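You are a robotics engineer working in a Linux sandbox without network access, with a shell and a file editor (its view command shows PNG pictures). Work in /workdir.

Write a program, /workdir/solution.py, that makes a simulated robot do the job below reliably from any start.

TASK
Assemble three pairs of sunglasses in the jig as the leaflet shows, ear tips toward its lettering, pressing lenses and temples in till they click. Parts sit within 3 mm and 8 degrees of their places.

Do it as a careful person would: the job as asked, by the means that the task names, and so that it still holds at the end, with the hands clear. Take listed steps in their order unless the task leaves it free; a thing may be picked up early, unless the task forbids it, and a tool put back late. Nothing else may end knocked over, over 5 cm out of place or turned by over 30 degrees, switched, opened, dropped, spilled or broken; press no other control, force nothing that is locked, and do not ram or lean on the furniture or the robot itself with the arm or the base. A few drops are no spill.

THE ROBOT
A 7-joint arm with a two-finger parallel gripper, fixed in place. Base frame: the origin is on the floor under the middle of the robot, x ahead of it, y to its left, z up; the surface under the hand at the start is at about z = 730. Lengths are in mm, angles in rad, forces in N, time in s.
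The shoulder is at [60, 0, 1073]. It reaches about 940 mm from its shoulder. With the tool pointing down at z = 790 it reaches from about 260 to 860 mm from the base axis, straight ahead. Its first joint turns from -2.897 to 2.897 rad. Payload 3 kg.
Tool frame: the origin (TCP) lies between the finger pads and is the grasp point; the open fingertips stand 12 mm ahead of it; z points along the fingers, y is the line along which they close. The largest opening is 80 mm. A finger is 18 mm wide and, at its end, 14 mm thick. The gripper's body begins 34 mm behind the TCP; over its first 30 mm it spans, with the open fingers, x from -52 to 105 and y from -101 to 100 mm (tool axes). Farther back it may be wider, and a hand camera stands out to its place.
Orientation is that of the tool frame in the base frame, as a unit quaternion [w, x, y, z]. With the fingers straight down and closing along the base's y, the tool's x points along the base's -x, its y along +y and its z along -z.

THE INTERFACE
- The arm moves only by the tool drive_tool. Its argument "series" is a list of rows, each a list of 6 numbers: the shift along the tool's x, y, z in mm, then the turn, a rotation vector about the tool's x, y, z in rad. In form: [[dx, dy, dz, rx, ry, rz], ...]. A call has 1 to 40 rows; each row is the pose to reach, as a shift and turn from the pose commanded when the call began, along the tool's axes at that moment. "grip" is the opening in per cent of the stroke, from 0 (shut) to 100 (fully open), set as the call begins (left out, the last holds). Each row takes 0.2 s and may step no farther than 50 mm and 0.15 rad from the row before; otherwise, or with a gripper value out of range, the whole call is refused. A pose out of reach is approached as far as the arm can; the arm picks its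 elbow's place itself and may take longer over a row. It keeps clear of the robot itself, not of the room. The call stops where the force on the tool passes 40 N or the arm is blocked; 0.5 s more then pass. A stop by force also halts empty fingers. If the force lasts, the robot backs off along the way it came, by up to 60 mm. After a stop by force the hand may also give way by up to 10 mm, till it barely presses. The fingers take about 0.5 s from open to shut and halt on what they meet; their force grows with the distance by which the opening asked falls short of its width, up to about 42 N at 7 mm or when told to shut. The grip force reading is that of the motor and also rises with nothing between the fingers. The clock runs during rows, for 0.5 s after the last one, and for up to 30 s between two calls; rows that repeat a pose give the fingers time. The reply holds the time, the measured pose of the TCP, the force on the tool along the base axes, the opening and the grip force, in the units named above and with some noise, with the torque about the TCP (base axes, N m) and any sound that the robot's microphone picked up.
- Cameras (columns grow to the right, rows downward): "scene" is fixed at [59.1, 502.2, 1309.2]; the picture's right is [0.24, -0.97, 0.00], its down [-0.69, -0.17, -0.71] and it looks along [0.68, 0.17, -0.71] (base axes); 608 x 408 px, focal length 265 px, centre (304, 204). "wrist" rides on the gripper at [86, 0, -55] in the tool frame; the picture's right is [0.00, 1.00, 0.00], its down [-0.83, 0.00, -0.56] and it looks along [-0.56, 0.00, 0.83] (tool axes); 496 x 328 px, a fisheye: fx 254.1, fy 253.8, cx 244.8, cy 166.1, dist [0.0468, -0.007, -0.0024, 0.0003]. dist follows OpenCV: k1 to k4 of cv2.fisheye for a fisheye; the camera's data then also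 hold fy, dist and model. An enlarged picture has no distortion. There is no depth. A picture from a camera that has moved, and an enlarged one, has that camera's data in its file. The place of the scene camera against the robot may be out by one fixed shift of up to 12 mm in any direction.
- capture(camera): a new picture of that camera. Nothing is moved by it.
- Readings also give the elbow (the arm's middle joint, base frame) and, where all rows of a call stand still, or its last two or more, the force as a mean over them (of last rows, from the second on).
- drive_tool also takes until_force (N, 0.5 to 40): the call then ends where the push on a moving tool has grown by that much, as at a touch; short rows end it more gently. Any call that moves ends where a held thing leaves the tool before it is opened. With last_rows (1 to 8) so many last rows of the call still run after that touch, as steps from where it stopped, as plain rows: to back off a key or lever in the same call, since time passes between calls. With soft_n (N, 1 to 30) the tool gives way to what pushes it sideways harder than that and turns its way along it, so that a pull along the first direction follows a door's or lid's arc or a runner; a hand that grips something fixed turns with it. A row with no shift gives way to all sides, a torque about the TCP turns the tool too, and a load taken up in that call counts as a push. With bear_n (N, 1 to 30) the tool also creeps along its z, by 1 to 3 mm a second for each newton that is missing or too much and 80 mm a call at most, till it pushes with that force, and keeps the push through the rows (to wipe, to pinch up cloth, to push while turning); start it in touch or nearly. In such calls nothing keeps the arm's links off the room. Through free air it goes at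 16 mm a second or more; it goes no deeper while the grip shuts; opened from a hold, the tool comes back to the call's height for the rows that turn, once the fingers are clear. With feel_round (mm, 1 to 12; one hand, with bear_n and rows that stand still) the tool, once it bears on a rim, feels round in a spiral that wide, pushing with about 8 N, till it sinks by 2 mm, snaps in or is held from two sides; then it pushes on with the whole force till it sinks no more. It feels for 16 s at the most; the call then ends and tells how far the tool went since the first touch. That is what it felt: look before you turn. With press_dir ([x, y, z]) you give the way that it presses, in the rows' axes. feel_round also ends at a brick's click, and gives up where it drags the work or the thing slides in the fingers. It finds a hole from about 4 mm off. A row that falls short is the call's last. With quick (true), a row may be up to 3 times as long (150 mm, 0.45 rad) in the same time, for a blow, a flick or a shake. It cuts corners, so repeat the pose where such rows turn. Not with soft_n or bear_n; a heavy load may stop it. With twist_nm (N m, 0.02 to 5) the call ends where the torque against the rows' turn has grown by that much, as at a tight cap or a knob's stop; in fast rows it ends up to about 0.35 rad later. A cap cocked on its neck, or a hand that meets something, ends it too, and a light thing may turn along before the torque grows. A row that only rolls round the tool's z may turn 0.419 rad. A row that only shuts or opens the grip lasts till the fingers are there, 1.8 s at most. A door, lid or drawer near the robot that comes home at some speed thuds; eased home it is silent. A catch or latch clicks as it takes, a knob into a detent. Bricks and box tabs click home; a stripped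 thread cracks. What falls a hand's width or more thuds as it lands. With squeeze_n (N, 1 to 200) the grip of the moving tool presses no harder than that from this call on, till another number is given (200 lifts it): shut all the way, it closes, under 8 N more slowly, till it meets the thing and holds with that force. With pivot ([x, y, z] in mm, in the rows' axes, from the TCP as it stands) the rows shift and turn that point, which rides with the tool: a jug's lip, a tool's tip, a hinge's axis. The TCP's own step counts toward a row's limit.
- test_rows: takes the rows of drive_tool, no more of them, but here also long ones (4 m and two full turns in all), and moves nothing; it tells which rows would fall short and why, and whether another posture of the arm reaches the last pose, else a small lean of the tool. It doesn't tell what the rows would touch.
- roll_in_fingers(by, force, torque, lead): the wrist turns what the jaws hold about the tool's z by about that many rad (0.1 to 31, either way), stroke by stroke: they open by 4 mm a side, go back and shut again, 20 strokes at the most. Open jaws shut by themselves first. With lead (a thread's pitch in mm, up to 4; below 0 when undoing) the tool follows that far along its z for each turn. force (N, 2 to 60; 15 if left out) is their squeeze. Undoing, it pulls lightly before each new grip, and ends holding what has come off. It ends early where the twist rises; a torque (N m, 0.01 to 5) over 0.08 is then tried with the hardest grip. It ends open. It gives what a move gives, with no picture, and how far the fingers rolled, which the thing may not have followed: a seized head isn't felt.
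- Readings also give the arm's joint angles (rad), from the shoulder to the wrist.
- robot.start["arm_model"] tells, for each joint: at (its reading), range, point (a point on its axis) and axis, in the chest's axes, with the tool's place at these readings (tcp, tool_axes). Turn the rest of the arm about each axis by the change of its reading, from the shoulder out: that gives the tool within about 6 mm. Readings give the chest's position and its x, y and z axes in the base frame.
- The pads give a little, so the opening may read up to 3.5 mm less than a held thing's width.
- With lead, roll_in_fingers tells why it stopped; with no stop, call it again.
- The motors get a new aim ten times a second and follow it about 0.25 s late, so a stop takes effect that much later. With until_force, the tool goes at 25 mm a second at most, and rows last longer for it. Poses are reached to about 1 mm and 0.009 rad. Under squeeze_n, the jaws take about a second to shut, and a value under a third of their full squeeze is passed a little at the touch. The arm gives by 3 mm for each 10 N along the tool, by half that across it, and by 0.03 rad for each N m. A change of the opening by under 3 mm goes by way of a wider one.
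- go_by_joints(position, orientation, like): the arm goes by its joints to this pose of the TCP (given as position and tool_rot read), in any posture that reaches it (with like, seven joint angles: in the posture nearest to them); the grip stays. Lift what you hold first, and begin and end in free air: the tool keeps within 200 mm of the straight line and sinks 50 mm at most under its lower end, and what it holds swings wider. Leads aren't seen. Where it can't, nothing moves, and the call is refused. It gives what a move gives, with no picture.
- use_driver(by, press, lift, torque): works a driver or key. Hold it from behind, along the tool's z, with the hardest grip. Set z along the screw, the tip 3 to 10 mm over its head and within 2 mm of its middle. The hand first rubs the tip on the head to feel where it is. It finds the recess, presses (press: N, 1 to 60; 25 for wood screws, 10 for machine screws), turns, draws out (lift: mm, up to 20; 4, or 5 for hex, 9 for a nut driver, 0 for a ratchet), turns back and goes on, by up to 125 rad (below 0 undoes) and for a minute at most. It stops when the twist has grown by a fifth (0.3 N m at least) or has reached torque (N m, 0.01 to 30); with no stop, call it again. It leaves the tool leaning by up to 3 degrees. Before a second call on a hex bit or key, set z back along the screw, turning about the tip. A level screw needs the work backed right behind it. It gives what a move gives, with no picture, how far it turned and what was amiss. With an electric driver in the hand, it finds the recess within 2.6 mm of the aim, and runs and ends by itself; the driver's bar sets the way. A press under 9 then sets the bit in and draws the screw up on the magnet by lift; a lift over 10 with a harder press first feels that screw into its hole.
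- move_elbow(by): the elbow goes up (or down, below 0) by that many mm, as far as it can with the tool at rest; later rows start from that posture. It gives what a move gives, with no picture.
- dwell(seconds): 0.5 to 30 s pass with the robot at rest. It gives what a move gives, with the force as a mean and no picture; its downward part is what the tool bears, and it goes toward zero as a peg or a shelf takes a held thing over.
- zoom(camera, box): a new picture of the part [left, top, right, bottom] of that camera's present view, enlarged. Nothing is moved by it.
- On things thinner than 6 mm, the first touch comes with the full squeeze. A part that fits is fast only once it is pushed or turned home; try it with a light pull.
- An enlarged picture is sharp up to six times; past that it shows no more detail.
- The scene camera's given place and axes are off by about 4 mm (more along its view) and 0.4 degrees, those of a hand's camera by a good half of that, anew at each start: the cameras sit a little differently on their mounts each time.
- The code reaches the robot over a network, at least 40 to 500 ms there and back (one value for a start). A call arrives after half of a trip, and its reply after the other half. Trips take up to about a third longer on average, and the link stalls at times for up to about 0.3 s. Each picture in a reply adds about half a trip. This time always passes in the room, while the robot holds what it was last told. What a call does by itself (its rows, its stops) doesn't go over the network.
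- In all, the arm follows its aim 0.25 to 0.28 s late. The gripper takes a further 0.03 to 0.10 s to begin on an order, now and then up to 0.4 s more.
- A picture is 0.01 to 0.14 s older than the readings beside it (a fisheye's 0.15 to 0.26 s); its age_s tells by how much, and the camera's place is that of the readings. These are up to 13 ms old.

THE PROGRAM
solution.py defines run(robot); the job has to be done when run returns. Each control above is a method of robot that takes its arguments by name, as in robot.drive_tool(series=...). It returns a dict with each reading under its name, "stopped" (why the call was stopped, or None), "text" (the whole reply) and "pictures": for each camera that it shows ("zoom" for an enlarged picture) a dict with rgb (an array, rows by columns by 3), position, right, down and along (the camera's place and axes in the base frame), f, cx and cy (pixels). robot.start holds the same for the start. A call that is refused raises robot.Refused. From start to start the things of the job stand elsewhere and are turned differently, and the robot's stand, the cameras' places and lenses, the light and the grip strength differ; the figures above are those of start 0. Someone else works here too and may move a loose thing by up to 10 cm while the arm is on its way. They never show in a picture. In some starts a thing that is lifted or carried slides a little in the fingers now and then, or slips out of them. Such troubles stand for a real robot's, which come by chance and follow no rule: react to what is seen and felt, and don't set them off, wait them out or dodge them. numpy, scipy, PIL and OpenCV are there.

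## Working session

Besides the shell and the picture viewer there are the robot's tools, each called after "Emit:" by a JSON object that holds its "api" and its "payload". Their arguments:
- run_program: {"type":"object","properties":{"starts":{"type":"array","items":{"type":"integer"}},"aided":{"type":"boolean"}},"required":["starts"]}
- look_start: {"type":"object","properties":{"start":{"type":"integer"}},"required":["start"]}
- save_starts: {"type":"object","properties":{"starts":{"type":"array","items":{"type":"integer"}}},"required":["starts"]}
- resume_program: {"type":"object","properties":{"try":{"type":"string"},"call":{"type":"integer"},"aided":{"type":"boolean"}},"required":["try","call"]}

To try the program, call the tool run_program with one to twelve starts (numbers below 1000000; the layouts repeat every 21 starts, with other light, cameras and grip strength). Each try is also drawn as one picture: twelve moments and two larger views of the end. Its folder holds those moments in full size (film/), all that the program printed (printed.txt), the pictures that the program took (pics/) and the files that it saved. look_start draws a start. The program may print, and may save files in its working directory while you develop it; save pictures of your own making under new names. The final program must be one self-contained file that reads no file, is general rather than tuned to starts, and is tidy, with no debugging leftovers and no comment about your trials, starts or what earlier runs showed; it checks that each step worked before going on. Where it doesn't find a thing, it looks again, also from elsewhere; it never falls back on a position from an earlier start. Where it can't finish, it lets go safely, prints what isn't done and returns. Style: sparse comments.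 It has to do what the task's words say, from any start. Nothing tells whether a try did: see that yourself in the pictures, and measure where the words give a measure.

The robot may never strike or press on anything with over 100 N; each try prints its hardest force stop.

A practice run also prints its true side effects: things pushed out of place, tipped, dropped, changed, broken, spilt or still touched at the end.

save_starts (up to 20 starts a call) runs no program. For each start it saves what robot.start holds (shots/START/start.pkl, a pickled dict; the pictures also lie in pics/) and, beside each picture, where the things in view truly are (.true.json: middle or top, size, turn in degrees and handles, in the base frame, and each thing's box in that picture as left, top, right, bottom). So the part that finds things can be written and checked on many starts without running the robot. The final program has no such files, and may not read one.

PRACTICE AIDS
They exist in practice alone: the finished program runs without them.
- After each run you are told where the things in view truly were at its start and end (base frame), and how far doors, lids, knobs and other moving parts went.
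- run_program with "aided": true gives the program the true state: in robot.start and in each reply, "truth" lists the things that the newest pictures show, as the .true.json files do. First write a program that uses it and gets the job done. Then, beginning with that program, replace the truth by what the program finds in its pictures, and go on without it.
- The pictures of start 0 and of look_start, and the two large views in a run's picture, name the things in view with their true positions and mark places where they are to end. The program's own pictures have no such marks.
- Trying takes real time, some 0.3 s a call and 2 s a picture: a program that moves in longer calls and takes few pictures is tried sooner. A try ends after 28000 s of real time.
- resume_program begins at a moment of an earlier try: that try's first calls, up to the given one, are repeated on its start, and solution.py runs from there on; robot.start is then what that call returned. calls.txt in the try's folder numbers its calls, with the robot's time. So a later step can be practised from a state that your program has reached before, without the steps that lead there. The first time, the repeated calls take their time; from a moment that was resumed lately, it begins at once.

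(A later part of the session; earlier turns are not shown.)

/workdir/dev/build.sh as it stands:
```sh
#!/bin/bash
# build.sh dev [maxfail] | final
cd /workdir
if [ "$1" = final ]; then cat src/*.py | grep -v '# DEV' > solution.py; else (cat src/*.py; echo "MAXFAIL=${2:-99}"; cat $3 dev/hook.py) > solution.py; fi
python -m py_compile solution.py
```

Emit:
{"api": "run_program", "payload": {"starts": [55,56,57,58,59,60,61,62,63,64,65,66]}}

```text
start 55: the program ran to its end; ended at 978 s after 689 calls; force stops 0; side effects: none; picture: runs/029_start55/film.png
truly, at the start (base frame, mm): black frame front middle [755.0, 125.0, 750.0], turned -90.0 degrees; red frame front middle [707.0, -65.0, 750.0], turned 162.0 degrees; blue frame front middle [677.0, 297.0, 750.0], turned 7.0 degrees; square sun lens middle [541.0, 276.0, 754.0], turned -92.0 degrees; square sun lens middle [533.0, 36.0, 754.0], turned -92.0 degrees; round sun lens middle [544.0, 356.0, 754.0], turned -92.0 degrees; round sun lens middle [536.0, 116.0, 754.0], turned -92.0 degrees; oval sun lens middle [538.0, 196.0, 754.0], turned -92.0 degrees; oval sun lens middle [530.0, -44.0, 754.0], turned -92.0 degrees; black temple middle [819.0, 149.0, 804.0], turned -89.0 degrees; black temple middle [822.0, -31.0, 804.0], turned -89.0 degrees; red temple middle [817.0, 269.0, 804.0], turned -89.0 degrees; red temple middle [821.0, 29.0, 804.0], turned -89.0 degrees; blue temple middle [818.0, 209.0, 804.0], turned -89.0 degrees; blue temple middle [820.0, 89.0, 804.0], turned -89.0 degrees; lens board middle [537.0, 156.0, 741.0], turned -92.0 degrees
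truly, at the end (base frame, mm): black frame front middle [660.0, 306.0, 748.0], turned -90.0 degrees; red frame front middle [660.0, 126.0, 748.0], turned -90.0 degrees; blue frame front middle [660.0, -55.0, 748.0], turned -90.0 degrees; square sun lens middle [660.0, 271.0, 746.0], turned -90.0 degrees; round sun lens middle [660.0, 160.0, 746.0], turned -94.0 degrees; round sun lens middle [660.0, 91.0, 746.0], turned -94.0 degrees; oval sun lens middle [660.0, -21.0, 746.0], turned -90.0 degrees; oval sun lens middle [660.0, -90.0, 746.0], turned -91.0 degrees; black temple middle [658.0, 374.0, 817.0], turned -90.0 degrees; black temple middle [658.0, 237.0, 817.0], turned -90.0 degrees; red temple middle [659.0, 194.0, 817.0], turned -91.0 degrees; red temple middle [658.0, 57.0, 817.0], turned -90.0 degrees; blue temple middle [658.0, 13.0, 817.0], turned -90.0 degrees; blue temple middle [659.0, -124.0, 817.0], turned -90.0 degrees; pink bottle middle [620.0, -280.0, 768.0], turned -81.0 degrees; green bottle middle [580.0, -220.0, 768.0], turned -95.0 degrees
All three pairs are assembled.

start 56: the program ran to its end; ended at 997 s after 722 calls; force stops 0; side effects: none; picture: runs/029_start56/film.png
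truly, at the start (base frame, mm): black frame front middle [671.0, 108.0, 749.0], turned 171.0 degrees; red frame front middle [769.0, -138.0, 746.0], turned -175.0 degrees; blue frame front middle [675.0, 325.0, 748.0], turned 57.0 degrees; square sun lens middle [544.0, 225.0, 754.0], turned -90.0 degrees; square sun lens middle [543.0, -15.0, 754.0], turned -90.0 degrees; round sun lens middle [544.0, 305.0, 754.0], turned -90.0 degrees; round sun lens middle [543.0, 65.0, 754.0], turned -90.0 degrees; oval sun lens middle [543.0, 145.0, 754.0], turned -90.0 degrees; oval sun lens middle [543.0, -95.0, 754.0], turned -90.0 degrees; black temple middle [806.0, 122.0, 804.0], turned -90.0 degrees; black temple middle [805.0, -58.0, 804.0], turned -90.0 degrees; red temple middle [807.0, 242.0, 804.0], turned -90.0 degrees; red temple middle [805.0, 2.0, 804.0], turned -90.0 degrees; blue temple middle [806.0, 182.0, 804.0], turned -90.0 degrees; blue temple middle [806.0, 62.0, 804.0], turned -90.0 degrees; green bottle middle [580.0, -220.0, 768.0], turned -95.0 degrees
truly, at the end (base frame, mm): black frame front middle [660.0, 306.0, 748.0], turned -90.0 degrees; red frame front middle [660.0, 125.0, 748.0], turned -90.0 degrees; blue frame front middle [660.0, -55.0, 748.0], turned -90.0 degrees; square sun lens middle [660.0, 340.0, 746.0], turned -90.0 degrees; square sun lens middle [660.0, 271.0, 746.0], turned -90.0 degrees; round sun lens middle [660.0, 160.0, 746.0], turned -90.0 degrees; round sun lens middle [660.0, 91.0, 746.0], turned -89.0 degrees; oval sun lens middle [660.0, -21.0, 746.0], turned -90.0 degrees; oval sun lens middle [660.0, -90.0, 746.0], turned -90.0 degrees; black temple middle [658.0, 374.0, 817.0], turned -90.0 degrees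; black temple middle [658.0, 237.0, 817.0], turned -90.0 degrees; red temple middle [658.0, 194.0, 817.0], turned -90.0 degrees; red temple middle [659.0, 57.0, 817.0], turned -90.0 degrees; blue temple middle [658.0, 13.0, 817.0], turned -91.0 degrees; blue temple middle [658.0, -124.0, 817.0], turned -90.0 degrees; pink bottle middle [620.0, -280.0, 768.0], turned -81.0 degrees
All three pairs are assembled.

start 57: the program ran to its end; ended at 1025 s after 747 calls; force stops 1, the hardest at 40 N; side effects: none; picture: runs/029_start57/film.png
truly, at the start (base frame, mm): black frame front middle [757.0, 17.0, 750.0], turned -89.0 degrees; red frame front middle [648.0, -60.0, 748.0], turned -101.0 degrees; blue frame front middle [756.0, 429.0, 736.0], turned -69.0 degrees; square sun lens middle [553.0, 348.0, 754.0], turned -93.0 degrees; square sun lens middle [542.0, 109.0, 754.0], turned -93.0 degrees; round sun lens middle [557.0, 428.0, 754.0], turned -93.0 degrees; round sun lens middle [545.0, 188.0, 754.0], turned -93.0 degrees; oval sun lens middle [549.0, 268.0, 754.0], turned -93.0 degrees; oval sun lens middle [538.0, 29.0, 754.0], turned -93.0 degrees; black temple middle [816.0, 148.0, 804.0], turned -89.0 degrees; black temple middle [819.0, -32.0, 804.0], turned -89.0 degrees; red temple middle [814.0, 268.0, 804.0], turned -89.0 degrees; red temple middle [818.0, 28.0, 804.0], turned -89.0 degrees; blue temple middle [815.0, 208.0, 804.0], turned -89.0 degrees; blue temple middle [817.0, 88.0, 804.0], turned -89.0 degrees; green bottle middle [580.0, -220.0, 768.0], turned -95.0 degrees
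truly, at the end (base frame, mm): black frame front middle [660.0, 306.0, 748.0], turned -90.0 degrees; red frame front middle [660.0, 125.0, 748.0], turned -90.0 degrees; blue frame front middle [660.0, -54.0, 748.0], turned -90.0 degrees; square sun lens middle [660.0, 340.0, 746.0], turned -90.0 degrees; square sun lens middle [660.0, 271.0, 746.0], turned -90.0 degrees; round sun lens middle [660.0, 160.0, 746.0], turned -93.0 degrees; round sun lens middle [660.0, 91.0, 746.0], turned -94.0 degrees; oval sun lens middle [660.0, -20.0, 746.0], turned -90.0 degrees; oval sun lens middle [660.0, -89.0, 746.0], turned -90.0 degrees; black temple middle [658.0, 374.0, 817.0], turned -90.0 degrees; black temple middle [658.0, 237.0, 817.0], turned -90.0 degrees; red temple middle [658.0, 194.0, 817.0], turned -90.0 degrees; red temple middle [658.0, 57.0, 817.0], turned -90.0 degrees; blue temple middle [658.0, 14.0, 817.0], turned -91.0 degrees; blue temple middle [658.0, -123.0, 817.0], turned -90.0 degrees; pink bottle middle [620.0, -280.0, 768.0], turned -81.0 degrees
All three pairs are assembled.

start 58: the program ran to its end; ended at 946 s after 811 calls; force stops 0; side effects: none; picture: runs/029_start58/film.png
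truly, at the start (base frame, mm): black frame front middle [763.0, 218.0, 750.0], turned -91.0 degrees; red frame front middle [721.0, -7.0, 750.0], turned -33.0 degrees; blue frame front middle [700.0, 444.0, 747.0], turned 76.0 degrees; square sun lens middle [515.0, 317.0, 754.0], turned -93.0 degrees; square sun lens middle [502.0, 77.0, 754.0], turned -93.0 degrees; round sun lens middle [519.0, 396.0, 754.0], turned -93.0 degrees; round sun lens middle [506.0, 157.0, 754.0], turned -93.0 degrees; oval sun lens middle [511.0, 237.0, 754.0], turned -93.0 degrees; oval sun lens middle [498.0, -3.0, 754.0], turned -93.0 degrees; black temple middle [823.0, 255.0, 804.0], turned -90.0 degrees; black temple middle [823.0, 75.0, 804.0], turned -90.0 degrees; red temple middle [823.0, 375.0, 804.0], turned -90.0 degrees; red temple middle [823.0, 135.0, 804.0], turned -90.0 degrees; blue temple middle [823.0, 315.0, 804.0], turned -90.0 degrees; blue temple middle [823.0, 195.0, 804.0], turned -90.0 degrees; lens board middle [508.0, 197.0, 741.0], turned -93.0 degrees
truly, at the end (base frame, mm): black frame front middle [660.0, 405.0, 748.0], turned -90.0 degrees; red frame front middle [660.0, 225.0, 748.0], turned -90.0 degrees; blue frame front middle [660.0, 45.0, 748.0], turned -90.0 degrees; square sun lens middle [660.0, 440.0, 746.0], turned -91.0 degrees; square sun lens middle [660.0, 371.0, 746.0], turned -90.0 degrees; round sun lens middle [660.0, 260.0, 746.0], turned -93.0 degrees; round sun lens middle [660.0, 191.0, 746.0], turned -94.0 degrees; oval sun lens middle [660.0, 79.0, 746.0], turned -90.0 degrees; oval sun lens middle [660.0, 10.0, 746.0], turned -90.0 degrees; black temple middle [658.0, 474.0, 817.0], turned -90.0 degrees; black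 temple middle [658.0, 337.0, 817.0], turned -90.0 degrees; red temple middle [658.0, 294.0, 817.0], turned -90.0 degrees; red temple middle [658.0, 157.0, 817.0], turned -90.0 degrees; blue temple middle [658.0, 114.0, 817.0], turned -91.0 degrees; blue temple middle [658.0, -24.0, 817.0], turned -90.0 degrees; pink bottle middle [620.0, -180.0, 768.0], turned -81.0 degrees
All three pairs are assembled.

start 59: the program ran to its end; ended at 1245 s after 913 calls; force stops 0; side effects: none; picture: runs/029_start59/film.png
truly, at the start (base frame, mm): black frame front middle [676.0, 211.0, 750.0], turned -5.0 degrees; red frame front middle [710.0, -9.0, 750.0], turned 131.0 degrees; blue frame front middle [699.0, 462.0, 747.0], turned -96.0 degrees; square sun lens middle [523.0, 403.0, 754.0], turned -91.0 degrees; square sun lens middle [518.0, 163.0, 754.0], turned -91.0 degrees; round sun lens middle [524.0, 483.0, 754.0], turned -91.0 degrees; round sun lens middle [520.0, 243.0, 754.0], turned -91.0 degrees; oval sun lens middle [521.0, 323.0, 754.0], turned -91.0 degrees; oval sun lens middle [517.0, 83.0, 754.0], turned -91.0 degrees; black temple middle [819.0, 276.0, 804.0], turned -92.0 degrees; black temple middle [812.0, 96.0, 804.0], turned -92.0 degrees; red temple middle [823.0, 396.0, 804.0], turned -92.0 degrees; red temple middle [814.0, 156.0, 804.0], turned -92.0 degrees; blue temple middle [821.0, 336.0, 804.0], turned -92.0 degrees; blue temple middle [817.0, 216.0, 804.0], turned -92.0 degrees; green bottle middle [580.0, -120.0, 768.0], turned -95.0 degrees
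truly, at the end (base frame, mm): black frame front middle [660.0, 405.0, 748.0], turned -90.0 degrees; red frame front middle [660.0, 225.0, 748.0], turned -90.0 degrees; blue frame front middle [660.0, 45.0, 748.0], turned -90.0 degrees; square sun lens middle [660.0, 440.0, 746.0], turned -90.0 degrees; square sun lens middle [660.0, 371.0, 746.0], turned -90.0 degrees; round sun lens middle [660.0, 260.0, 746.0], turned -94.0 degrees; round sun lens middle [660.0, 191.0, 746.0], turned -90.0 degrees; oval sun lens middle [660.0, 80.0, 746.0], turned -90.0 degrees; oval sun lens middle [660.0, 11.0, 746.0], turned -90.0 degrees; black temple middle [658.0, 474.0, 817.0], turned -90.0 degrees; black temple middle [658.0, 337.0, 817.0], turned -90.0 degrees; red temple middle [658.0, 294.0, 817.0], turned -90.0 degrees; red temple middle [658.0, 157.0, 817.0], turned -90.0 degrees; blue temple middle [659.0, 114.0, 817.0], turned -91.0 degrees; blue temple middle [658.0, -23.0, 817.0], turned -90.0 degrees; pink bottle middle [620.0, -180.0, 768.0], turned -81.0 degrees
blue frame front: it can't be made out in the fingers
blue frame front: it does not lie between the pins
All three pairs are assembled.

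start 60: the program ran to its end; ended at 779 s after 706 calls; force stops 0; side effects: none; picture: runs/029_start60/film.png
truly, at the start (base frame, mm): black frame front middle [719.0, 134.0, 750.0], turned 80.0 degrees; red frame front middle [623.0, 30.0, 748.0], turned -84.0 degrees; blue frame front middle [665.0, 406.0, 748.0], turned -110.0 degrees; square sun lens middle [544.0, 385.0, 754.0], turned -92.0 degrees; square sun lens middle [536.0, 145.0, 754.0], turned -92.0 degrees; round sun lens middle [546.0, 465.0, 754.0], turned -92.0 degrees; round sun lens middle [538.0, 225.0, 754.0], turned -92.0 degrees; oval sun lens middle [541.0, 305.0, 754.0], turned -92.0 degrees; oval sun lens middle [533.0, 65.0, 754.0], turned -92.0 degrees; black temple middle [807.0, 231.0, 804.0], turned -90.0 degrees; black temple middle [807.0, 51.0, 804.0], turned -90.0 degrees; red temple middle [806.0, 351.0, 804.0], turned -90.0 degrees; red temple middle [807.0, 111.0, 804.0], turned -90.0 degrees; blue temple middle [807.0, 291.0, 804.0], turned -90.0 degrees; blue temple middle [807.0, 171.0, 804.0], turned -90.0 degrees; lens board middle [540.0, 265.0, 741.0], turned -92.0 degrees
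truly, at the end (base frame, mm): black frame front middle [660.0, 405.0, 748.0], turned -90.0 degrees; red frame front middle [660.0, 226.0, 748.0], turned -90.0 degrees; blue frame front middle [660.0, 46.0, 748.0], turned -90.0 degrees; round sun lens middle [660.0, 260.0, 746.0], turned -93.0 degrees; round sun lens middle [660.0, 191.0, 746.0], turned -93.0 degrees; oval sun lens middle [660.0, 80.0, 746.0], turned -90.0 degrees; oval sun lens middle [660.0, 11.0, 746.0], turned -90.0 degrees; red temple middle [658.0, 294.0, 817.0], turned -91.0 degrees; red temple middle [658.0, 157.0, 817.0], turned -90.0 degrees; blue temple middle [658.0, 114.0, 817.0], turned -90.0 degrees; blue temple middle [658.0, -23.0, 817.0], turned -90.0 degrees; pink bottle middle [620.0, -180.0, 768.0], turned -81.0 degrees; green cap middle [570.0, -270.0, 742.0], turned 90.0 degrees; blue bottle middle [710.0, -180.0, 768.0], turned -102.0 degrees; pink pump middle [805.0, -270.0, 779.0], turned -90.0 degrees; purple cap middle [570.0, -325.0, 742.0], turned 90.0 degrees
All three pairs are assembled.

start 61: the program ran to its end; ended at 1127 s after 863 calls; force stops 0; side effects: none; picture: runs/029_start61/film.png
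truly, at the start (base frame, mm): black frame front middle [751.0, 209.0, 750.0], turned -90.0 degrees; red frame front middle [620.0, 136.0, 748.0], turned -90.0 degrees; blue frame front middle [745.0, 469.0, 748.0], turned -168.0 degrees; square sun lens middle [536.0, 412.0, 754.0], turned -97.0 degrees; square sun lens middle [507.0, 173.0, 754.0], turned -97.0 degrees; round sun lens middle [546.0, 491.0, 754.0], turned -97.0 degrees; round sun lens middle [517.0, 253.0, 754.0], turned -97.0 degrees; oval sun lens middle [526.0, 332.0, 754.0], turned -97.0 degrees; oval sun lens middle [497.0, 94.0, 754.0], turned -97.0 degrees; black temple middle [816.0, 249.0, 804.0], turned -88.0 degrees; black temple middle [822.0, 70.0, 804.0], turned -88.0 degrees; red temple middle [811.0, 369.0, 804.0], turned -88.0 degrees; red temple middle [820.0, 130.0, 804.0], turned -88.0 degrees; blue temple middle [813.0, 309.0, 804.0], turned -88.0 degrees; blue temple middle [818.0, 190.0, 804.0], turned -88.0 degrees; green bottle middle [580.0, -120.0, 768.0], turned -95.0 degrees
truly, at the end (base frame, mm): black frame front middle [660.0, 405.0, 748.0], turned -90.0 degrees; red frame front middle [660.0, 225.0, 748.0], turned -90.0 degrees; blue frame front middle [660.0, 45.0, 748.0], turned -90.0 degrees; square sun lens middle [660.0, 439.0, 746.0], turned -89.0 degrees; square sun lens middle [660.0, 370.0, 746.0], turned -90.0 degrees; round sun lens middle [660.0, 260.0, 746.0], turned -90.0 degrees; round sun lens middle [660.0, 191.0, 746.0], turned -96.0 degrees; oval sun lens middle [660.0, 79.0, 746.0], turned -91.0 degrees; oval sun lens middle [660.0, 10.0, 746.0], turned 91.0 degrees; black temple middle [659.0, 474.0, 817.0], turned -90.0 degrees;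 black temple middle [658.0, 336.0, 817.0], turned -90.0 degrees; red temple middle [658.0, 157.0, 817.0], turned -90.0 degrees; red temple middle [658.0, 294.0, 817.0], turned -90.0 degrees; blue temple middle [659.0, 113.0, 817.0], turned -91.0 degrees; blue temple middle [658.0, -24.0, 817.0], turned -90.0 degrees; pink bottle middle [620.0, -180.0, 768.0], turned -81.0 degrees
blue frame front: stopped in row 17: the held thing left the tool
orange lens: stopped in row 1: the held thing left the tool
All three pairs are assembled.

start 62: the program ran to its end; ended at 1102 s after 866 calls; force stops 0; side effects: none; picture: runs/029_start62/film.png
truly, at the start (base frame, mm): black frame front middle [715.0, 157.0, 750.0], turned -47.0 degrees; red frame front middle [414.0, 41.0, 736.0], turned -77.0 degrees; blue frame front middle [697.0, 361.0, 748.0], turned -96.0 degrees; square sun lens middle [577.0, 285.0, 754.0], turned -90.0 degrees; square sun lens middle [577.0, 45.0, 754.0], turned -90.0 degrees; round sun lens middle [577.0, 365.0, 754.0], turned -90.0 degrees; round sun lens middle [577.0, 125.0, 754.0], turned -90.0 degrees; oval sun lens middle [577.0, 205.0, 754.0], turned -90.0 degrees; oval sun lens middle [577.0, -35.0, 754.0], turned -90.0 degrees; black temple middle [828.0, 149.0, 804.0], turned -90.0 degrees; black temple middle [827.0, -31.0, 804.0], turned -90.0 degrees; red temple middle [828.0, 269.0, 804.0], turned -90.0 degrees; red temple middle [827.0, 29.0, 804.0], turned -90.0 degrees; blue temple middle [828.0, 209.0, 804.0], turned -90.0 degrees; blue temple middle [827.0, 89.0, 804.0], turned -90.0 degrees; lens board middle [577.0, 165.0, 741.0], turned -90.0 degrees
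truly, at the end (base frame, mm): black frame front middle [660.0, 355.0, 748.0], turned -90.0 degrees; red frame front middle [660.0, 175.0, 748.0], turned -90.0 degrees; blue frame front middle [660.0, -5.0, 748.0], turned -90.0 degrees; square sun lens middle [660.0, 390.0, 746.0], turned -92.0 degrees; square sun lens middle [660.0, 321.0, 746.0], turned -91.0 degrees; round sun lens middle [660.0, 210.0, 746.0], turned -87.0 degrees; round sun lens middle [660.0, 141.0, 746.0], turned -90.0 degrees; oval sun lens middle [660.0, 29.0, 746.0], turned -89.0 degrees; oval sun lens middle [660.0, -40.0, 746.0], turned -90.0 degrees; black temple middle [658.0, 424.0, 817.0], turned -90.0 degrees; black temple middle [658.0, 287.0, 817.0], turned -90.0 degrees; red temple middle [658.0, 244.0, 817.0], turned -90.0 degrees; red temple middle [658.0, 107.0, 817.0], turned -90.0 degrees; blue temple middle [658.0, 63.0, 817.0], turned -91.0 degrees; blue temple middle [658.0, -74.0, 817.0], turned -90.0 degrees; pink bottle middle [620.0, -230.0, 768.0], turned -81.0 degrees
blue frame front: the fingers shut on nothing
grey lens: it is not where it was
All three pairs are assembled.

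start 63: the program ran to its end; ended at 847 s after 725 calls; force stops 0; side effects: none; picture: runs/029_start63/film.png
truly, at the start (base frame, mm): black frame front middle [680.0, 454.0, 748.0], turned 130.0 degrees; red frame front middle [701.0, 49.0, 750.0], turned 162.0 degrees; blue frame front middle [453.0, 415.0, 736.0], turned -48.0 degrees; square sun lens middle [573.0, 346.0, 754.0], turned -89.0 degrees; square sun lens middle [575.0, 106.0, 754.0], turned -89.0 degrees; round sun lens middle [572.0, 426.0, 754.0], turned -89.0 degrees; round sun lens middle [574.0, 186.0, 754.0], turned -89.0 degrees; oval sun lens middle [574.0, 266.0, 754.0], turned -89.0 degrees; oval sun lens middle [576.0, 26.0, 754.0], turned -89.0 degrees; black temple middle [823.0, 255.0, 804.0], turned -90.0 degrees; black temple middle [823.0, 75.0, 804.0], turned -90.0 degrees; red temple middle [823.0, 375.0, 804.0], turned -90.0 degrees; red temple middle [823.0, 135.0, 804.0], turned -90.0 degrees; blue temple middle [823.0, 315.0, 804.0], turned -90.0 degrees; blue temple middle [823.0, 195.0, 804.0], turned -90.0 degrees; lens board middle [574.0, 226.0, 741.0], turned -89.0 degrees
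truly, at the end (base frame, mm): black frame front middle [660.0, 405.0, 748.0], turned -90.0 degrees; red frame front middle [660.0, 225.0, 748.0], turned -90.0 degrees; blue frame front middle [660.0, 45.0, 748.0], turned -90.0 degrees; square sun lens middle [660.0, 440.0, 746.0], turned -90.0 degrees; square sun lens middle [660.0, 371.0, 746.0], turned -90.0 degrees; round sun lens middle [660.0, 260.0, 746.0], turned -90.0 degrees; round sun lens middle [660.0, 191.0, 746.0], turned -92.0 degrees; oval sun lens middle [660.0, 79.0, 746.0], turned -90.0 degrees; oval sun lens middle [660.0, 10.0, 746.0], turned -90.0 degrees; black temple middle [658.0, 474.0, 817.0], turned -90.0 degrees; black temple middle [658.0, 337.0, 817.0], turned -90.0 degrees; red temple middle [658.0, 294.0, 817.0], turned -90.0 degrees; red temple middle [658.0, 157.0, 817.0], turned -90.0 degrees; blue temple middle [658.0, 113.0, 817.0], turned -90.0 degrees; blue temple middle [658.0, -24.0, 817.0], turned -90.0 degrees; pink bottle middle [620.0, -180.0, 768.0], turned -81.0 degrees
All three pairs are assembled.

start 64: the program ran to its end; ended at 969 s after 744 calls; force stops 0; side effects: none; picture: runs/029_start64/film.png
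truly, at the start (base frame, mm): black frame front middle [453.0, 182.0, 736.0], turned -75.0 degrees; red frame front middle [696.0, -95.0, 750.0], turned 58.0 degrees; blue frame front middle [721.0, 310.0, 750.0], turned -63.0 degrees; square sun lens middle [556.0, 335.0, 754.0], turned -94.0 degrees; square sun lens middle [540.0, 96.0, 754.0], turned -94.0 degrees; round sun lens middle [562.0, 415.0, 754.0], turned -94.0 degrees; round sun lens middle [545.0, 176.0, 754.0], turned -94.0 degrees; oval sun lens middle [551.0, 255.0, 754.0], turned -94.0 degrees; oval sun lens middle [534.0, 16.0, 754.0], turned -94.0 degrees; black temple middle [822.0, 173.0, 804.0], turned -89.0 degrees; black temple middle [825.0, -7.0, 804.0], turned -89.0 degrees; red temple middle [819.0, 293.0, 804.0], turned -89.0 degrees; red temple middle [824.0, 53.0, 804.0], turned -89.0 degrees; blue temple middle [821.0, 233.0, 804.0], turned -89.0 degrees; blue temple middle [823.0, 113.0, 804.0], turned -89.0 degrees; lens board middle [548.0, 215.0, 741.0], turned -94.0 degrees
truly, at the end (base frame, mm): black frame front middle [660.0, 305.0, 748.0], turned -90.0 degrees; red frame front middle [660.0, 126.0, 748.0], turned -90.0 degrees; blue frame front middle [660.0, -55.0, 748.0], turned -90.0 degrees; square sun lens middle [660.0, 340.0, 746.0], turned -91.0 degrees; square sun lens middle [660.0, 271.0, 746.0], turned -90.0 degrees; round sun lens middle [660.0, 160.0, 746.0], turned -94.0 degrees; round sun lens middle [660.0, 91.0, 746.0], turned -94.0 degrees; oval sun lens middle [660.0, -20.0, 746.0], turned -91.0 degrees; oval sun lens middle [660.0, -89.0, 746.0], turned -90.0 degrees; black temple middle [659.0, 374.0, 817.0], turned -90.0 degrees; black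 temple middle [658.0, 237.0, 817.0], turned -90.0 degrees; red temple middle [659.0, 194.0, 817.0], turned -91.0 degrees; red temple middle [658.0, 57.0, 817.0], turned -90.0 degrees; blue temple middle [659.0, 14.0, 817.0], turned -91.0 degrees; blue temple middle [658.0, -123.0, 817.0], turned -90.0 degrees; pink bottle middle [620.0, -280.0, 768.0], turned -81.0 degrees
All three pairs are assembled.

start 65: the program ran to its end; ended at 866 s after 645 calls; force stops 0; side effects: none; picture: runs/029_start65/film.png
truly, at the start (base frame, mm): black frame front middle [715.0, 279.0, 750.0], turned 138.0 degrees; red frame front middle [729.0, 67.0, 750.0], turned 104.0 degrees; blue frame front middle [675.0, 473.0, 750.0], turned -26.0 degrees; square sun lens middle [516.0, 423.0, 754.0], turned -87.0 degrees; square sun lens middle [529.0, 184.0, 754.0], turned -87.0 degrees; round sun lens middle [512.0, 503.0, 754.0], turned -87.0 degrees; round sun lens middle [524.0, 263.0, 754.0], turned -87.0 degrees; oval sun lens middle [520.0, 343.0, 754.0], turned -87.0 degrees; oval sun lens middle [533.0, 104.0, 754.0], turned -87.0 degrees; black temple middle [823.0, 305.0, 804.0], turned -90.0 degrees; black temple middle [823.0, 125.0, 804.0], turned -90.0 degrees; red temple middle [823.0, 425.0, 804.0], turned -90.0 degrees; red temple middle [823.0, 185.0, 804.0], turned -90.0 degrees; blue temple middle [823.0, 365.0, 804.0], turned -90.0 degrees; blue temple middle [823.0, 245.0, 804.0], turned -90.0 degrees; green bottle middle [580.0, -70.0, 768.0], turned -95.0 degrees
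truly, at the end (base frame, mm): black frame front middle [660.0, 455.0, 748.0], turned -90.0 degrees; red frame front middle [660.0, 275.0, 748.0], turned -90.0 degrees; blue frame front middle [660.0, 95.0, 748.0], turned -90.0 degrees; square sun lens middle [660.0, 490.0, 746.0], turned -90.0 degrees; square sun lens middle [660.0, 421.0, 746.0], turned -90.0 degrees; round sun lens middle [660.0, 309.0, 746.0], turned -86.0 degrees; round sun lens middle [660.0, 240.0, 746.0], turned -86.0 degrees; oval sun lens middle [660.0, 130.0, 746.0], turned -90.0 degrees; oval sun lens middle [660.0, 61.0, 746.0], turned -90.0 degrees; black temple middle [658.0, 524.0, 817.0], turned -90.0 degrees; black temple middle [658.0, 387.0, 817.0], turned -90.0 degrees; red temple middle [658.0, 206.0, 817.0], turned -90.0 degrees; red temple middle [658.0, 343.0, 817.0], turned -90.0 degrees; blue temple middle [658.0, 164.0, 817.0], turned -90.0 degrees; blue temple middle [658.0, 27.0, 817.0], turned -90.0 degrees; purple cap middle [570.0, -275.0, 742.0], turned 90.0 degrees
All three pairs are assembled.

start 66: the program ran to its end; ended at 1085 s after 910 calls; force stops 0; side effects: none; picture: runs/029_start66/film.png
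truly, at the start (base frame, mm): black frame front middle [662.0, 138.0, 748.0], turned -69.0 degrees; red frame front middle [665.0, -34.0, 748.0], turned 107.0 degrees; blue frame front middle [755.0, 443.0, 745.0], turned 57.0 degrees; square sun lens middle [531.0, 291.0, 754.0], turned -102.0 degrees; square sun lens middle [479.0, 56.0, 754.0], turned -102.0 degrees; round sun lens middle [548.0, 369.0, 754.0], turned -102.0 degrees; round sun lens middle [496.0, 134.0, 754.0], turned -102.0 degrees; oval sun lens middle [514.0, 212.0, 754.0], turned -102.0 degrees; oval sun lens middle [462.0, -22.0, 754.0], turned -102.0 degrees; black temple middle [817.0, 172.0, 804.0], turned -92.0 degrees; black temple middle [810.0, -8.0, 804.0], turned -92.0 degrees; red temple middle [822.0, 292.0, 804.0], turned -92.0 degrees; red temple middle [812.0, 52.0, 804.0], turned -92.0 degrees; blue temple middle [819.0, 232.0, 804.0], turned -92.0 degrees; blue temple middle [815.0, 112.0, 804.0], turned -92.0 degrees; forked post middle [312.0, 642.0, 804.0], turned -90.0 degrees
truly, at the end (base frame, mm): black frame front middle [660.0, 355.0, 748.0], turned -90.0 degrees; red frame front middle [660.0, 176.0, 748.0], turned -90.0 degrees; blue frame front middle [660.0, -5.0, 748.0], turned -90.0 degrees; square sun lens middle [660.0, 390.0, 746.0], turned -90.0 degrees; square sun lens middle [660.0, 321.0, 746.0], turned -90.0 degrees; round sun lens middle [660.0, 210.0, 746.0], turned -102.0 degrees; round sun lens middle [660.0, 141.0, 746.0], turned -101.0 degrees; oval sun lens middle [660.0, 30.0, 746.0], turned -90.0 degrees; oval sun lens middle [660.0, -39.0, 746.0], turned -90.0 degrees; black temple middle [658.0, 424.0, 817.0], turned -90.0 degrees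; black temple middle [658.0, 287.0, 817.0], turned -90.0 degrees; red temple middle [658.0, 244.0, 817.0], turned -91.0 degrees; red temple middle [658.0, 107.0, 817.0], turned -90.0 degrees; blue temple middle [659.0, 64.0, 817.0], turned -90.0 degrees; blue temple middle [658.0, -74.0, 817.0], turned -90.0 degrees; pink bottle middle [620.0, -230.0, 768.0], turned -81.0 degrees
red frame front: stopped in row 16: the held thing left the tool
blue frame front: it is not where it was
All three pairs are assembled.
```

```bash
cd /workdir; cp solution.py /tmp/final_v6.py; ls runs/029_start60 runs/029_start60/film; ls runs/029_start57/pics | head -5;  ls runs/029_start57/pics | wc -l; grep -vi "s \(drive_tool\|dwell\|zoom\|go_by_joints\|test_rows\|move_elbow\)$" runs/029_start57/calls.txt | head; cat runs/029_start57/printed.txt
```

```text
runs/029_start60:
calls.txt
film
film.png
pics
printed.txt
solution.py

runs/029_start60/film:
00_0s.png
01_23s.png
02_56s.png
03_83s.png
04_147s.png
05_192s.png
06_265s.png
07_330s.png
08_452s.png
09_558s.png
10_724s.png
11_779s.png
000_scene.json
000_scene.png
000_wrist.json
000_wrist.png
007_zoom.json
298
All three pairs are assembled.
```

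View /workdir/runs/029_start60/film.png

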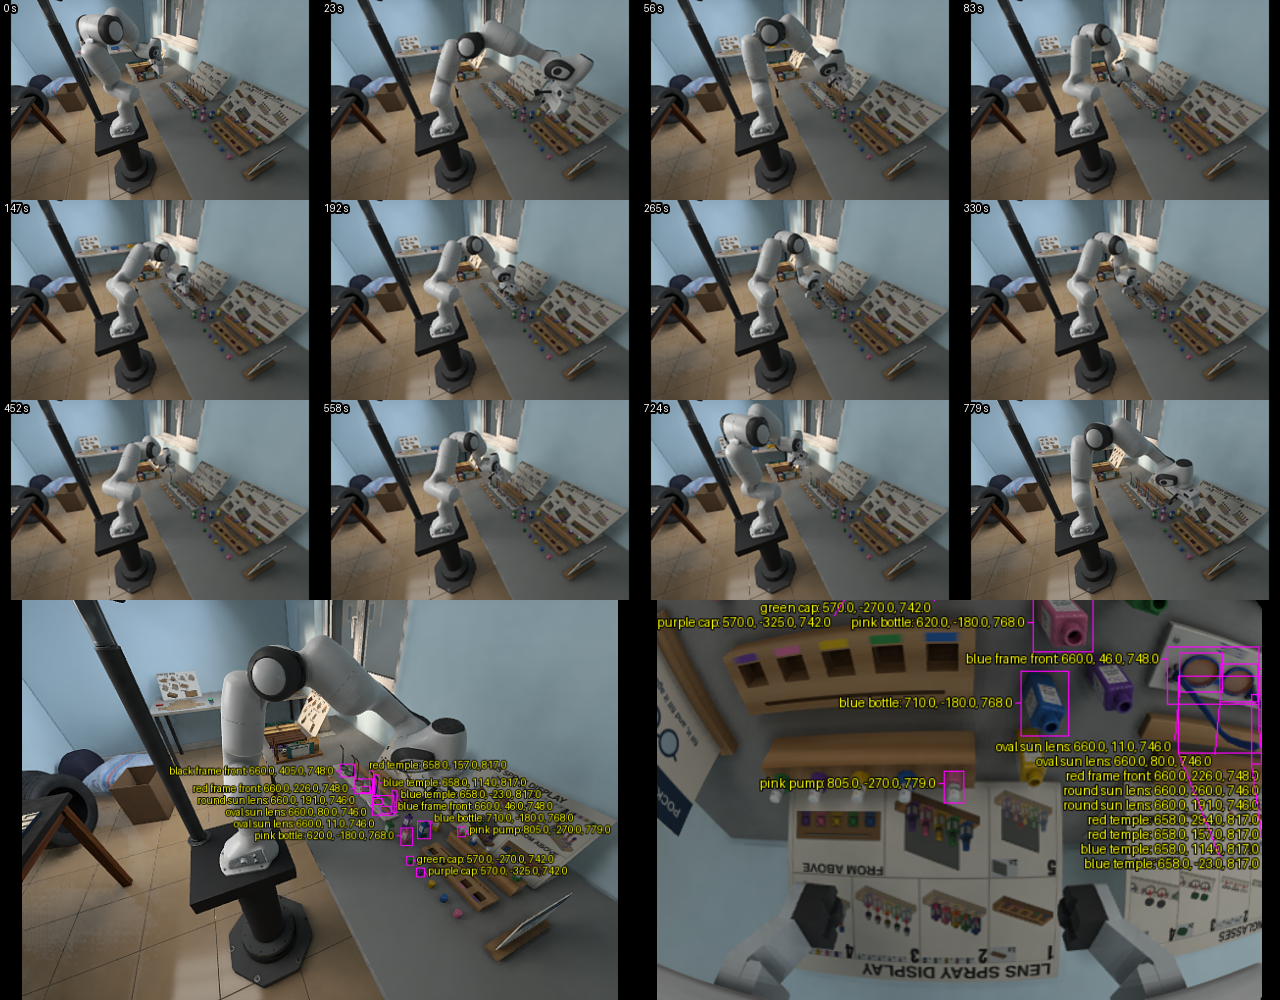

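```bash
cd /workdir && python - <<'E'
import glob,cv2,numpy as np
rows=[]
for r in (60,55):
    f=sorted(glob.glob(f'runs/029_start{r}/pics/*zoom.png'))[-22:]
    rows.append(np.hstack([cv2.imread(f[i])[::-1,::-1] for i in (1,2)]))
cv2.imwrite('view/a.png',np.vstack(rows))
E
```

```text
(no output)
```

View /workdir/view/a.png

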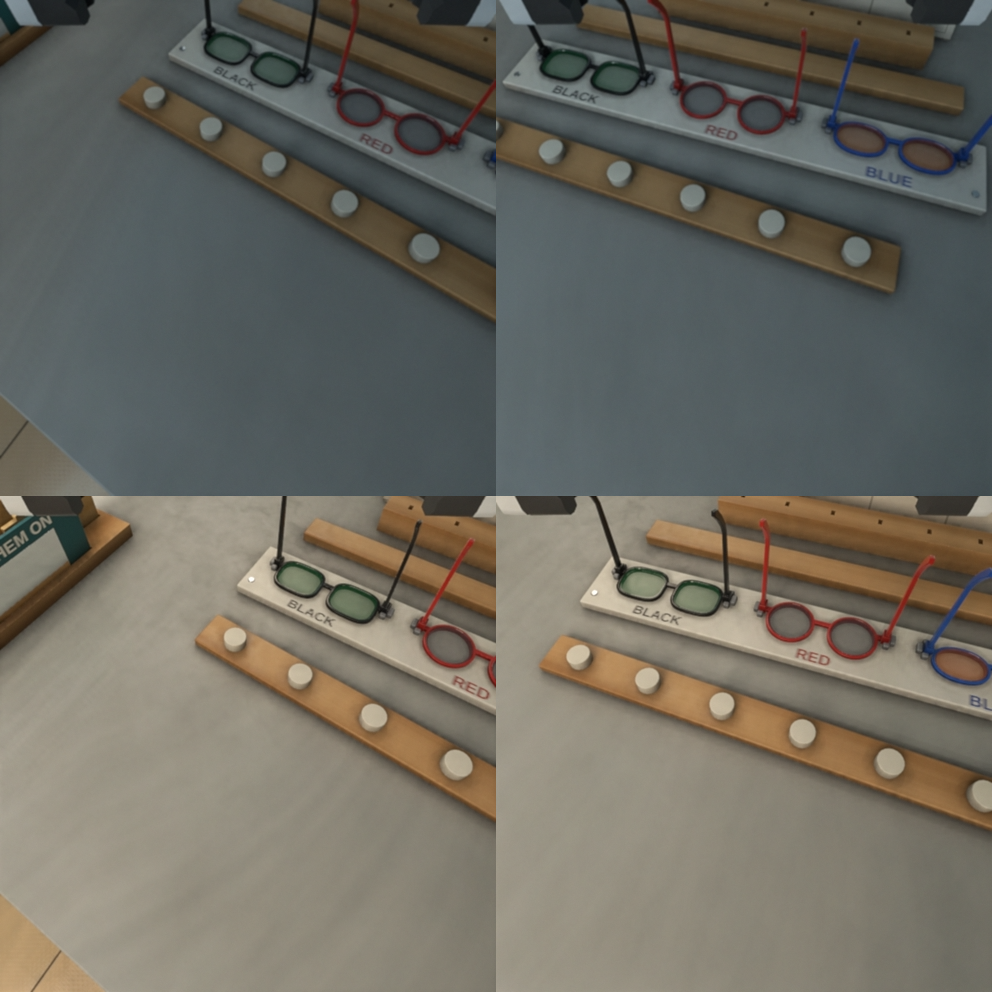

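```bash
cd /workdir && dev/build.sh dev 40
```

```text
(no output)
```

Emit:
{"api": "run_program", "payload": {"starts": [57,59,62], "aided": true}}

```text
start 57: the program ran to its end; ended at 1003 s after 721 calls; force stops 0; side effects: none; picture: runs/030_start57/film.png
truly, at the start (base frame, mm): black frame front middle [757.0, 17.0, 750.0], turned -89.0 degrees; red frame front middle [648.0, -60.0, 748.0], turned -101.0 degrees; blue frame front middle [756.0, 429.0, 736.0], turned -69.0 degrees; square sun lens middle [553.0, 348.0, 754.0], turned -93.0 degrees; square sun lens middle [542.0, 109.0, 754.0], turned -93.0 degrees; round sun lens middle [557.0, 428.0, 754.0], turned -93.0 degrees; round sun lens middle [545.0, 188.0, 754.0], turned -93.0 degrees; oval sun lens middle [549.0, 268.0, 754.0], turned -93.0 degrees; oval sun lens middle [538.0, 29.0, 754.0], turned -93.0 degrees; black temple middle [816.0, 148.0, 804.0], turned -89.0 degrees; black temple middle [819.0, -32.0, 804.0], turned -89.0 degrees; red temple middle [814.0, 268.0, 804.0], turned -89.0 degrees; red temple middle [818.0, 28.0, 804.0], turned -89.0 degrees; blue temple middle [815.0, 208.0, 804.0], turned -89.0 degrees; blue temple middle [817.0, 88.0, 804.0], turned -89.0 degrees; green bottle middle [580.0, -220.0, 768.0], turned -95.0 degrees
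truly, at the end (base frame, mm): black frame front middle [659.0, 305.0, 748.0], turned -90.0 degrees; red frame front middle [660.0, 126.0, 748.0], turned -90.0 degrees; blue frame front middle [660.0, -55.0, 748.0], turned -90.0 degrees; square sun lens middle [659.0, 339.0, 746.0], turned -90.0 degrees; square sun lens middle [659.0, 270.0, 746.0], turned -90.0 degrees; round sun lens middle [660.0, 160.0, 746.0], turned -93.0 degrees; round sun lens middle [660.0, 91.0, 746.0], turned -94.0 degrees; oval sun lens middle [660.0, -20.0, 746.0], turned -91.0 degrees; oval sun lens middle [660.0, -89.0, 746.0], turned -90.0 degrees; black temple middle [658.0, 373.0, 817.0], turned -90.0 degrees; black temple middle [658.0, 236.0, 817.0], turned -90.0 degrees; red temple middle [658.0, 194.0, 817.0], turned -90.0 degrees; red temple middle [658.0, 57.0, 817.0], turned -90.0 degrees; blue temple middle [659.0, 14.0, 817.0], turned -91.0 degrees; blue temple middle [658.0, -123.0, 817.0], turned -90.0 degrees; pink bottle middle [620.0, -280.0, 768.0], turned -81.0 degrees
All three pairs are assembled.

start 59: the program ran to its end; ended at 1265 s after 903 calls; force stops 0; side effects: none; picture: runs/030_start59/film.png
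truly, at the start (base frame, mm): black frame front middle [676.0, 211.0, 750.0], turned -5.0 degrees; red frame front middle [710.0, -9.0, 750.0], turned 131.0 degrees; blue frame front middle [699.0, 462.0, 747.0], turned -96.0 degrees; square sun lens middle [523.0, 403.0, 754.0], turned -91.0 degrees; square sun lens middle [518.0, 163.0, 754.0], turned -91.0 degrees; round sun lens middle [524.0, 483.0, 754.0], turned -91.0 degrees; round sun lens middle [520.0, 243.0, 754.0], turned -91.0 degrees; oval sun lens middle [521.0, 323.0, 754.0], turned -91.0 degrees; oval sun lens middle [517.0, 83.0, 754.0], turned -91.0 degrees; black temple middle [819.0, 276.0, 804.0], turned -92.0 degrees; black temple middle [812.0, 96.0, 804.0], turned -92.0 degrees; red temple middle [823.0, 396.0, 804.0], turned -92.0 degrees; red temple middle [814.0, 156.0, 804.0], turned -92.0 degrees; blue temple middle [821.0, 336.0, 804.0], turned -92.0 degrees; blue temple middle [817.0, 216.0, 804.0], turned -92.0 degrees; green bottle middle [580.0, -120.0, 768.0], turned -95.0 degrees
truly, at the end (base frame, mm): black frame front middle [660.0, 405.0, 748.0], turned -90.0 degrees; red frame front middle [660.0, 225.0, 748.0], turned -90.0 degrees; blue frame front middle [660.0, 45.0, 748.0], turned -90.0 degrees; square sun lens middle [660.0, 440.0, 746.0], turned -90.0 degrees; square sun lens middle [660.0, 371.0, 746.0], turned -90.0 degrees; round sun lens middle [660.0, 259.0, 746.0], turned -93.0 degrees; round sun lens middle [660.0, 190.0, 746.0], turned -93.0 degrees; oval sun lens middle [660.0, 80.0, 746.0], turned -90.0 degrees; oval sun lens middle [660.0, 11.0, 746.0], turned -90.0 degrees; black temple middle [658.0, 474.0, 817.0], turned -90.0 degrees; black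 temple middle [658.0, 337.0, 817.0], turned -90.0 degrees; red temple middle [659.0, 293.0, 817.0], turned -90.0 degrees; red temple middle [658.0, 156.0, 817.0], turned -90.0 degrees; blue temple middle [658.0, 114.0, 817.0], turned -90.0 degrees; blue temple middle [658.0, -23.0, 817.0], turned -90.0 degrees; pink bottle middle [620.0, -180.0, 768.0], turned -81.0 degrees
red frame front: stopped in row 3: the held thing left the tool
red frame front: it slipped out of the fingers
All three pairs are assembled.

start 62: the program ran to its end; ended at 1224 s after 927 calls; force stops 0; side effects: none; picture: runs/030_start62/film.png
truly, at the start (base frame, mm): black frame front middle [715.0, 157.0, 750.0], turned -47.0 degrees; red frame front middle [414.0, 41.0, 736.0], turned -77.0 degrees; blue frame front middle [697.0, 361.0, 748.0], turned -96.0 degrees; square sun lens middle [577.0, 285.0, 754.0], turned -90.0 degrees; square sun lens middle [577.0, 45.0, 754.0], turned -90.0 degrees; round sun lens middle [577.0, 365.0, 754.0], turned -90.0 degrees; round sun lens middle [577.0, 125.0, 754.0], turned -90.0 degrees; oval sun lens middle [577.0, 205.0, 754.0], turned -90.0 degrees; oval sun lens middle [577.0, -35.0, 754.0], turned -90.0 degrees; black temple middle [828.0, 149.0, 804.0], turned -90.0 degrees; black temple middle [827.0, -31.0, 804.0], turned -90.0 degrees; red temple middle [828.0, 269.0, 804.0], turned -90.0 degrees; red temple middle [827.0, 29.0, 804.0], turned -90.0 degrees; blue temple middle [828.0, 209.0, 804.0], turned -90.0 degrees; blue temple middle [827.0, 89.0, 804.0], turned -90.0 degrees; lens board middle [577.0, 165.0, 741.0], turned -90.0 degrees
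truly, at the end (base frame, mm): black frame front middle [660.0, 355.0, 748.0], turned -90.0 degrees; red frame front middle [660.0, 175.0, 748.0], turned -90.0 degrees; blue frame front middle [660.0, -5.0, 748.0], turned -90.0 degrees; square sun lens middle [660.0, 390.0, 746.0], turned -89.0 degrees; square sun lens middle [660.0, 321.0, 746.0], turned -90.0 degrees; round sun lens middle [660.0, 209.0, 746.0], turned -92.0 degrees; round sun lens middle [660.0, 140.0, 746.0], turned -89.0 degrees; oval sun lens middle [660.0, 29.0, 746.0], turned -90.0 degrees; oval sun lens middle [660.0, -40.0, 746.0], turned -90.0 degrees; black temple middle [658.0, 424.0, 817.0], turned -90.0 degrees; black temple middle [658.0, 287.0, 817.0], turned -90.0 degrees; red temple middle [658.0, 244.0, 817.0], turned -91.0 degrees; red temple middle [658.0, 107.0, 817.0], turned -90.0 degrees; blue temple middle [658.0, 63.0, 817.0], turned -90.0 degrees; blue temple middle [658.0, -74.0, 817.0], turned -90.0 degrees; pink bottle middle [620.0, -230.0, 768.0], turned -81.0 degrees
red frame front: stopped in row 8: the held thing left the tool
blue frame front: stopped in row 1: the held thing left the tool
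grey lens: it is not where it was
All three pairs are assembled.
```

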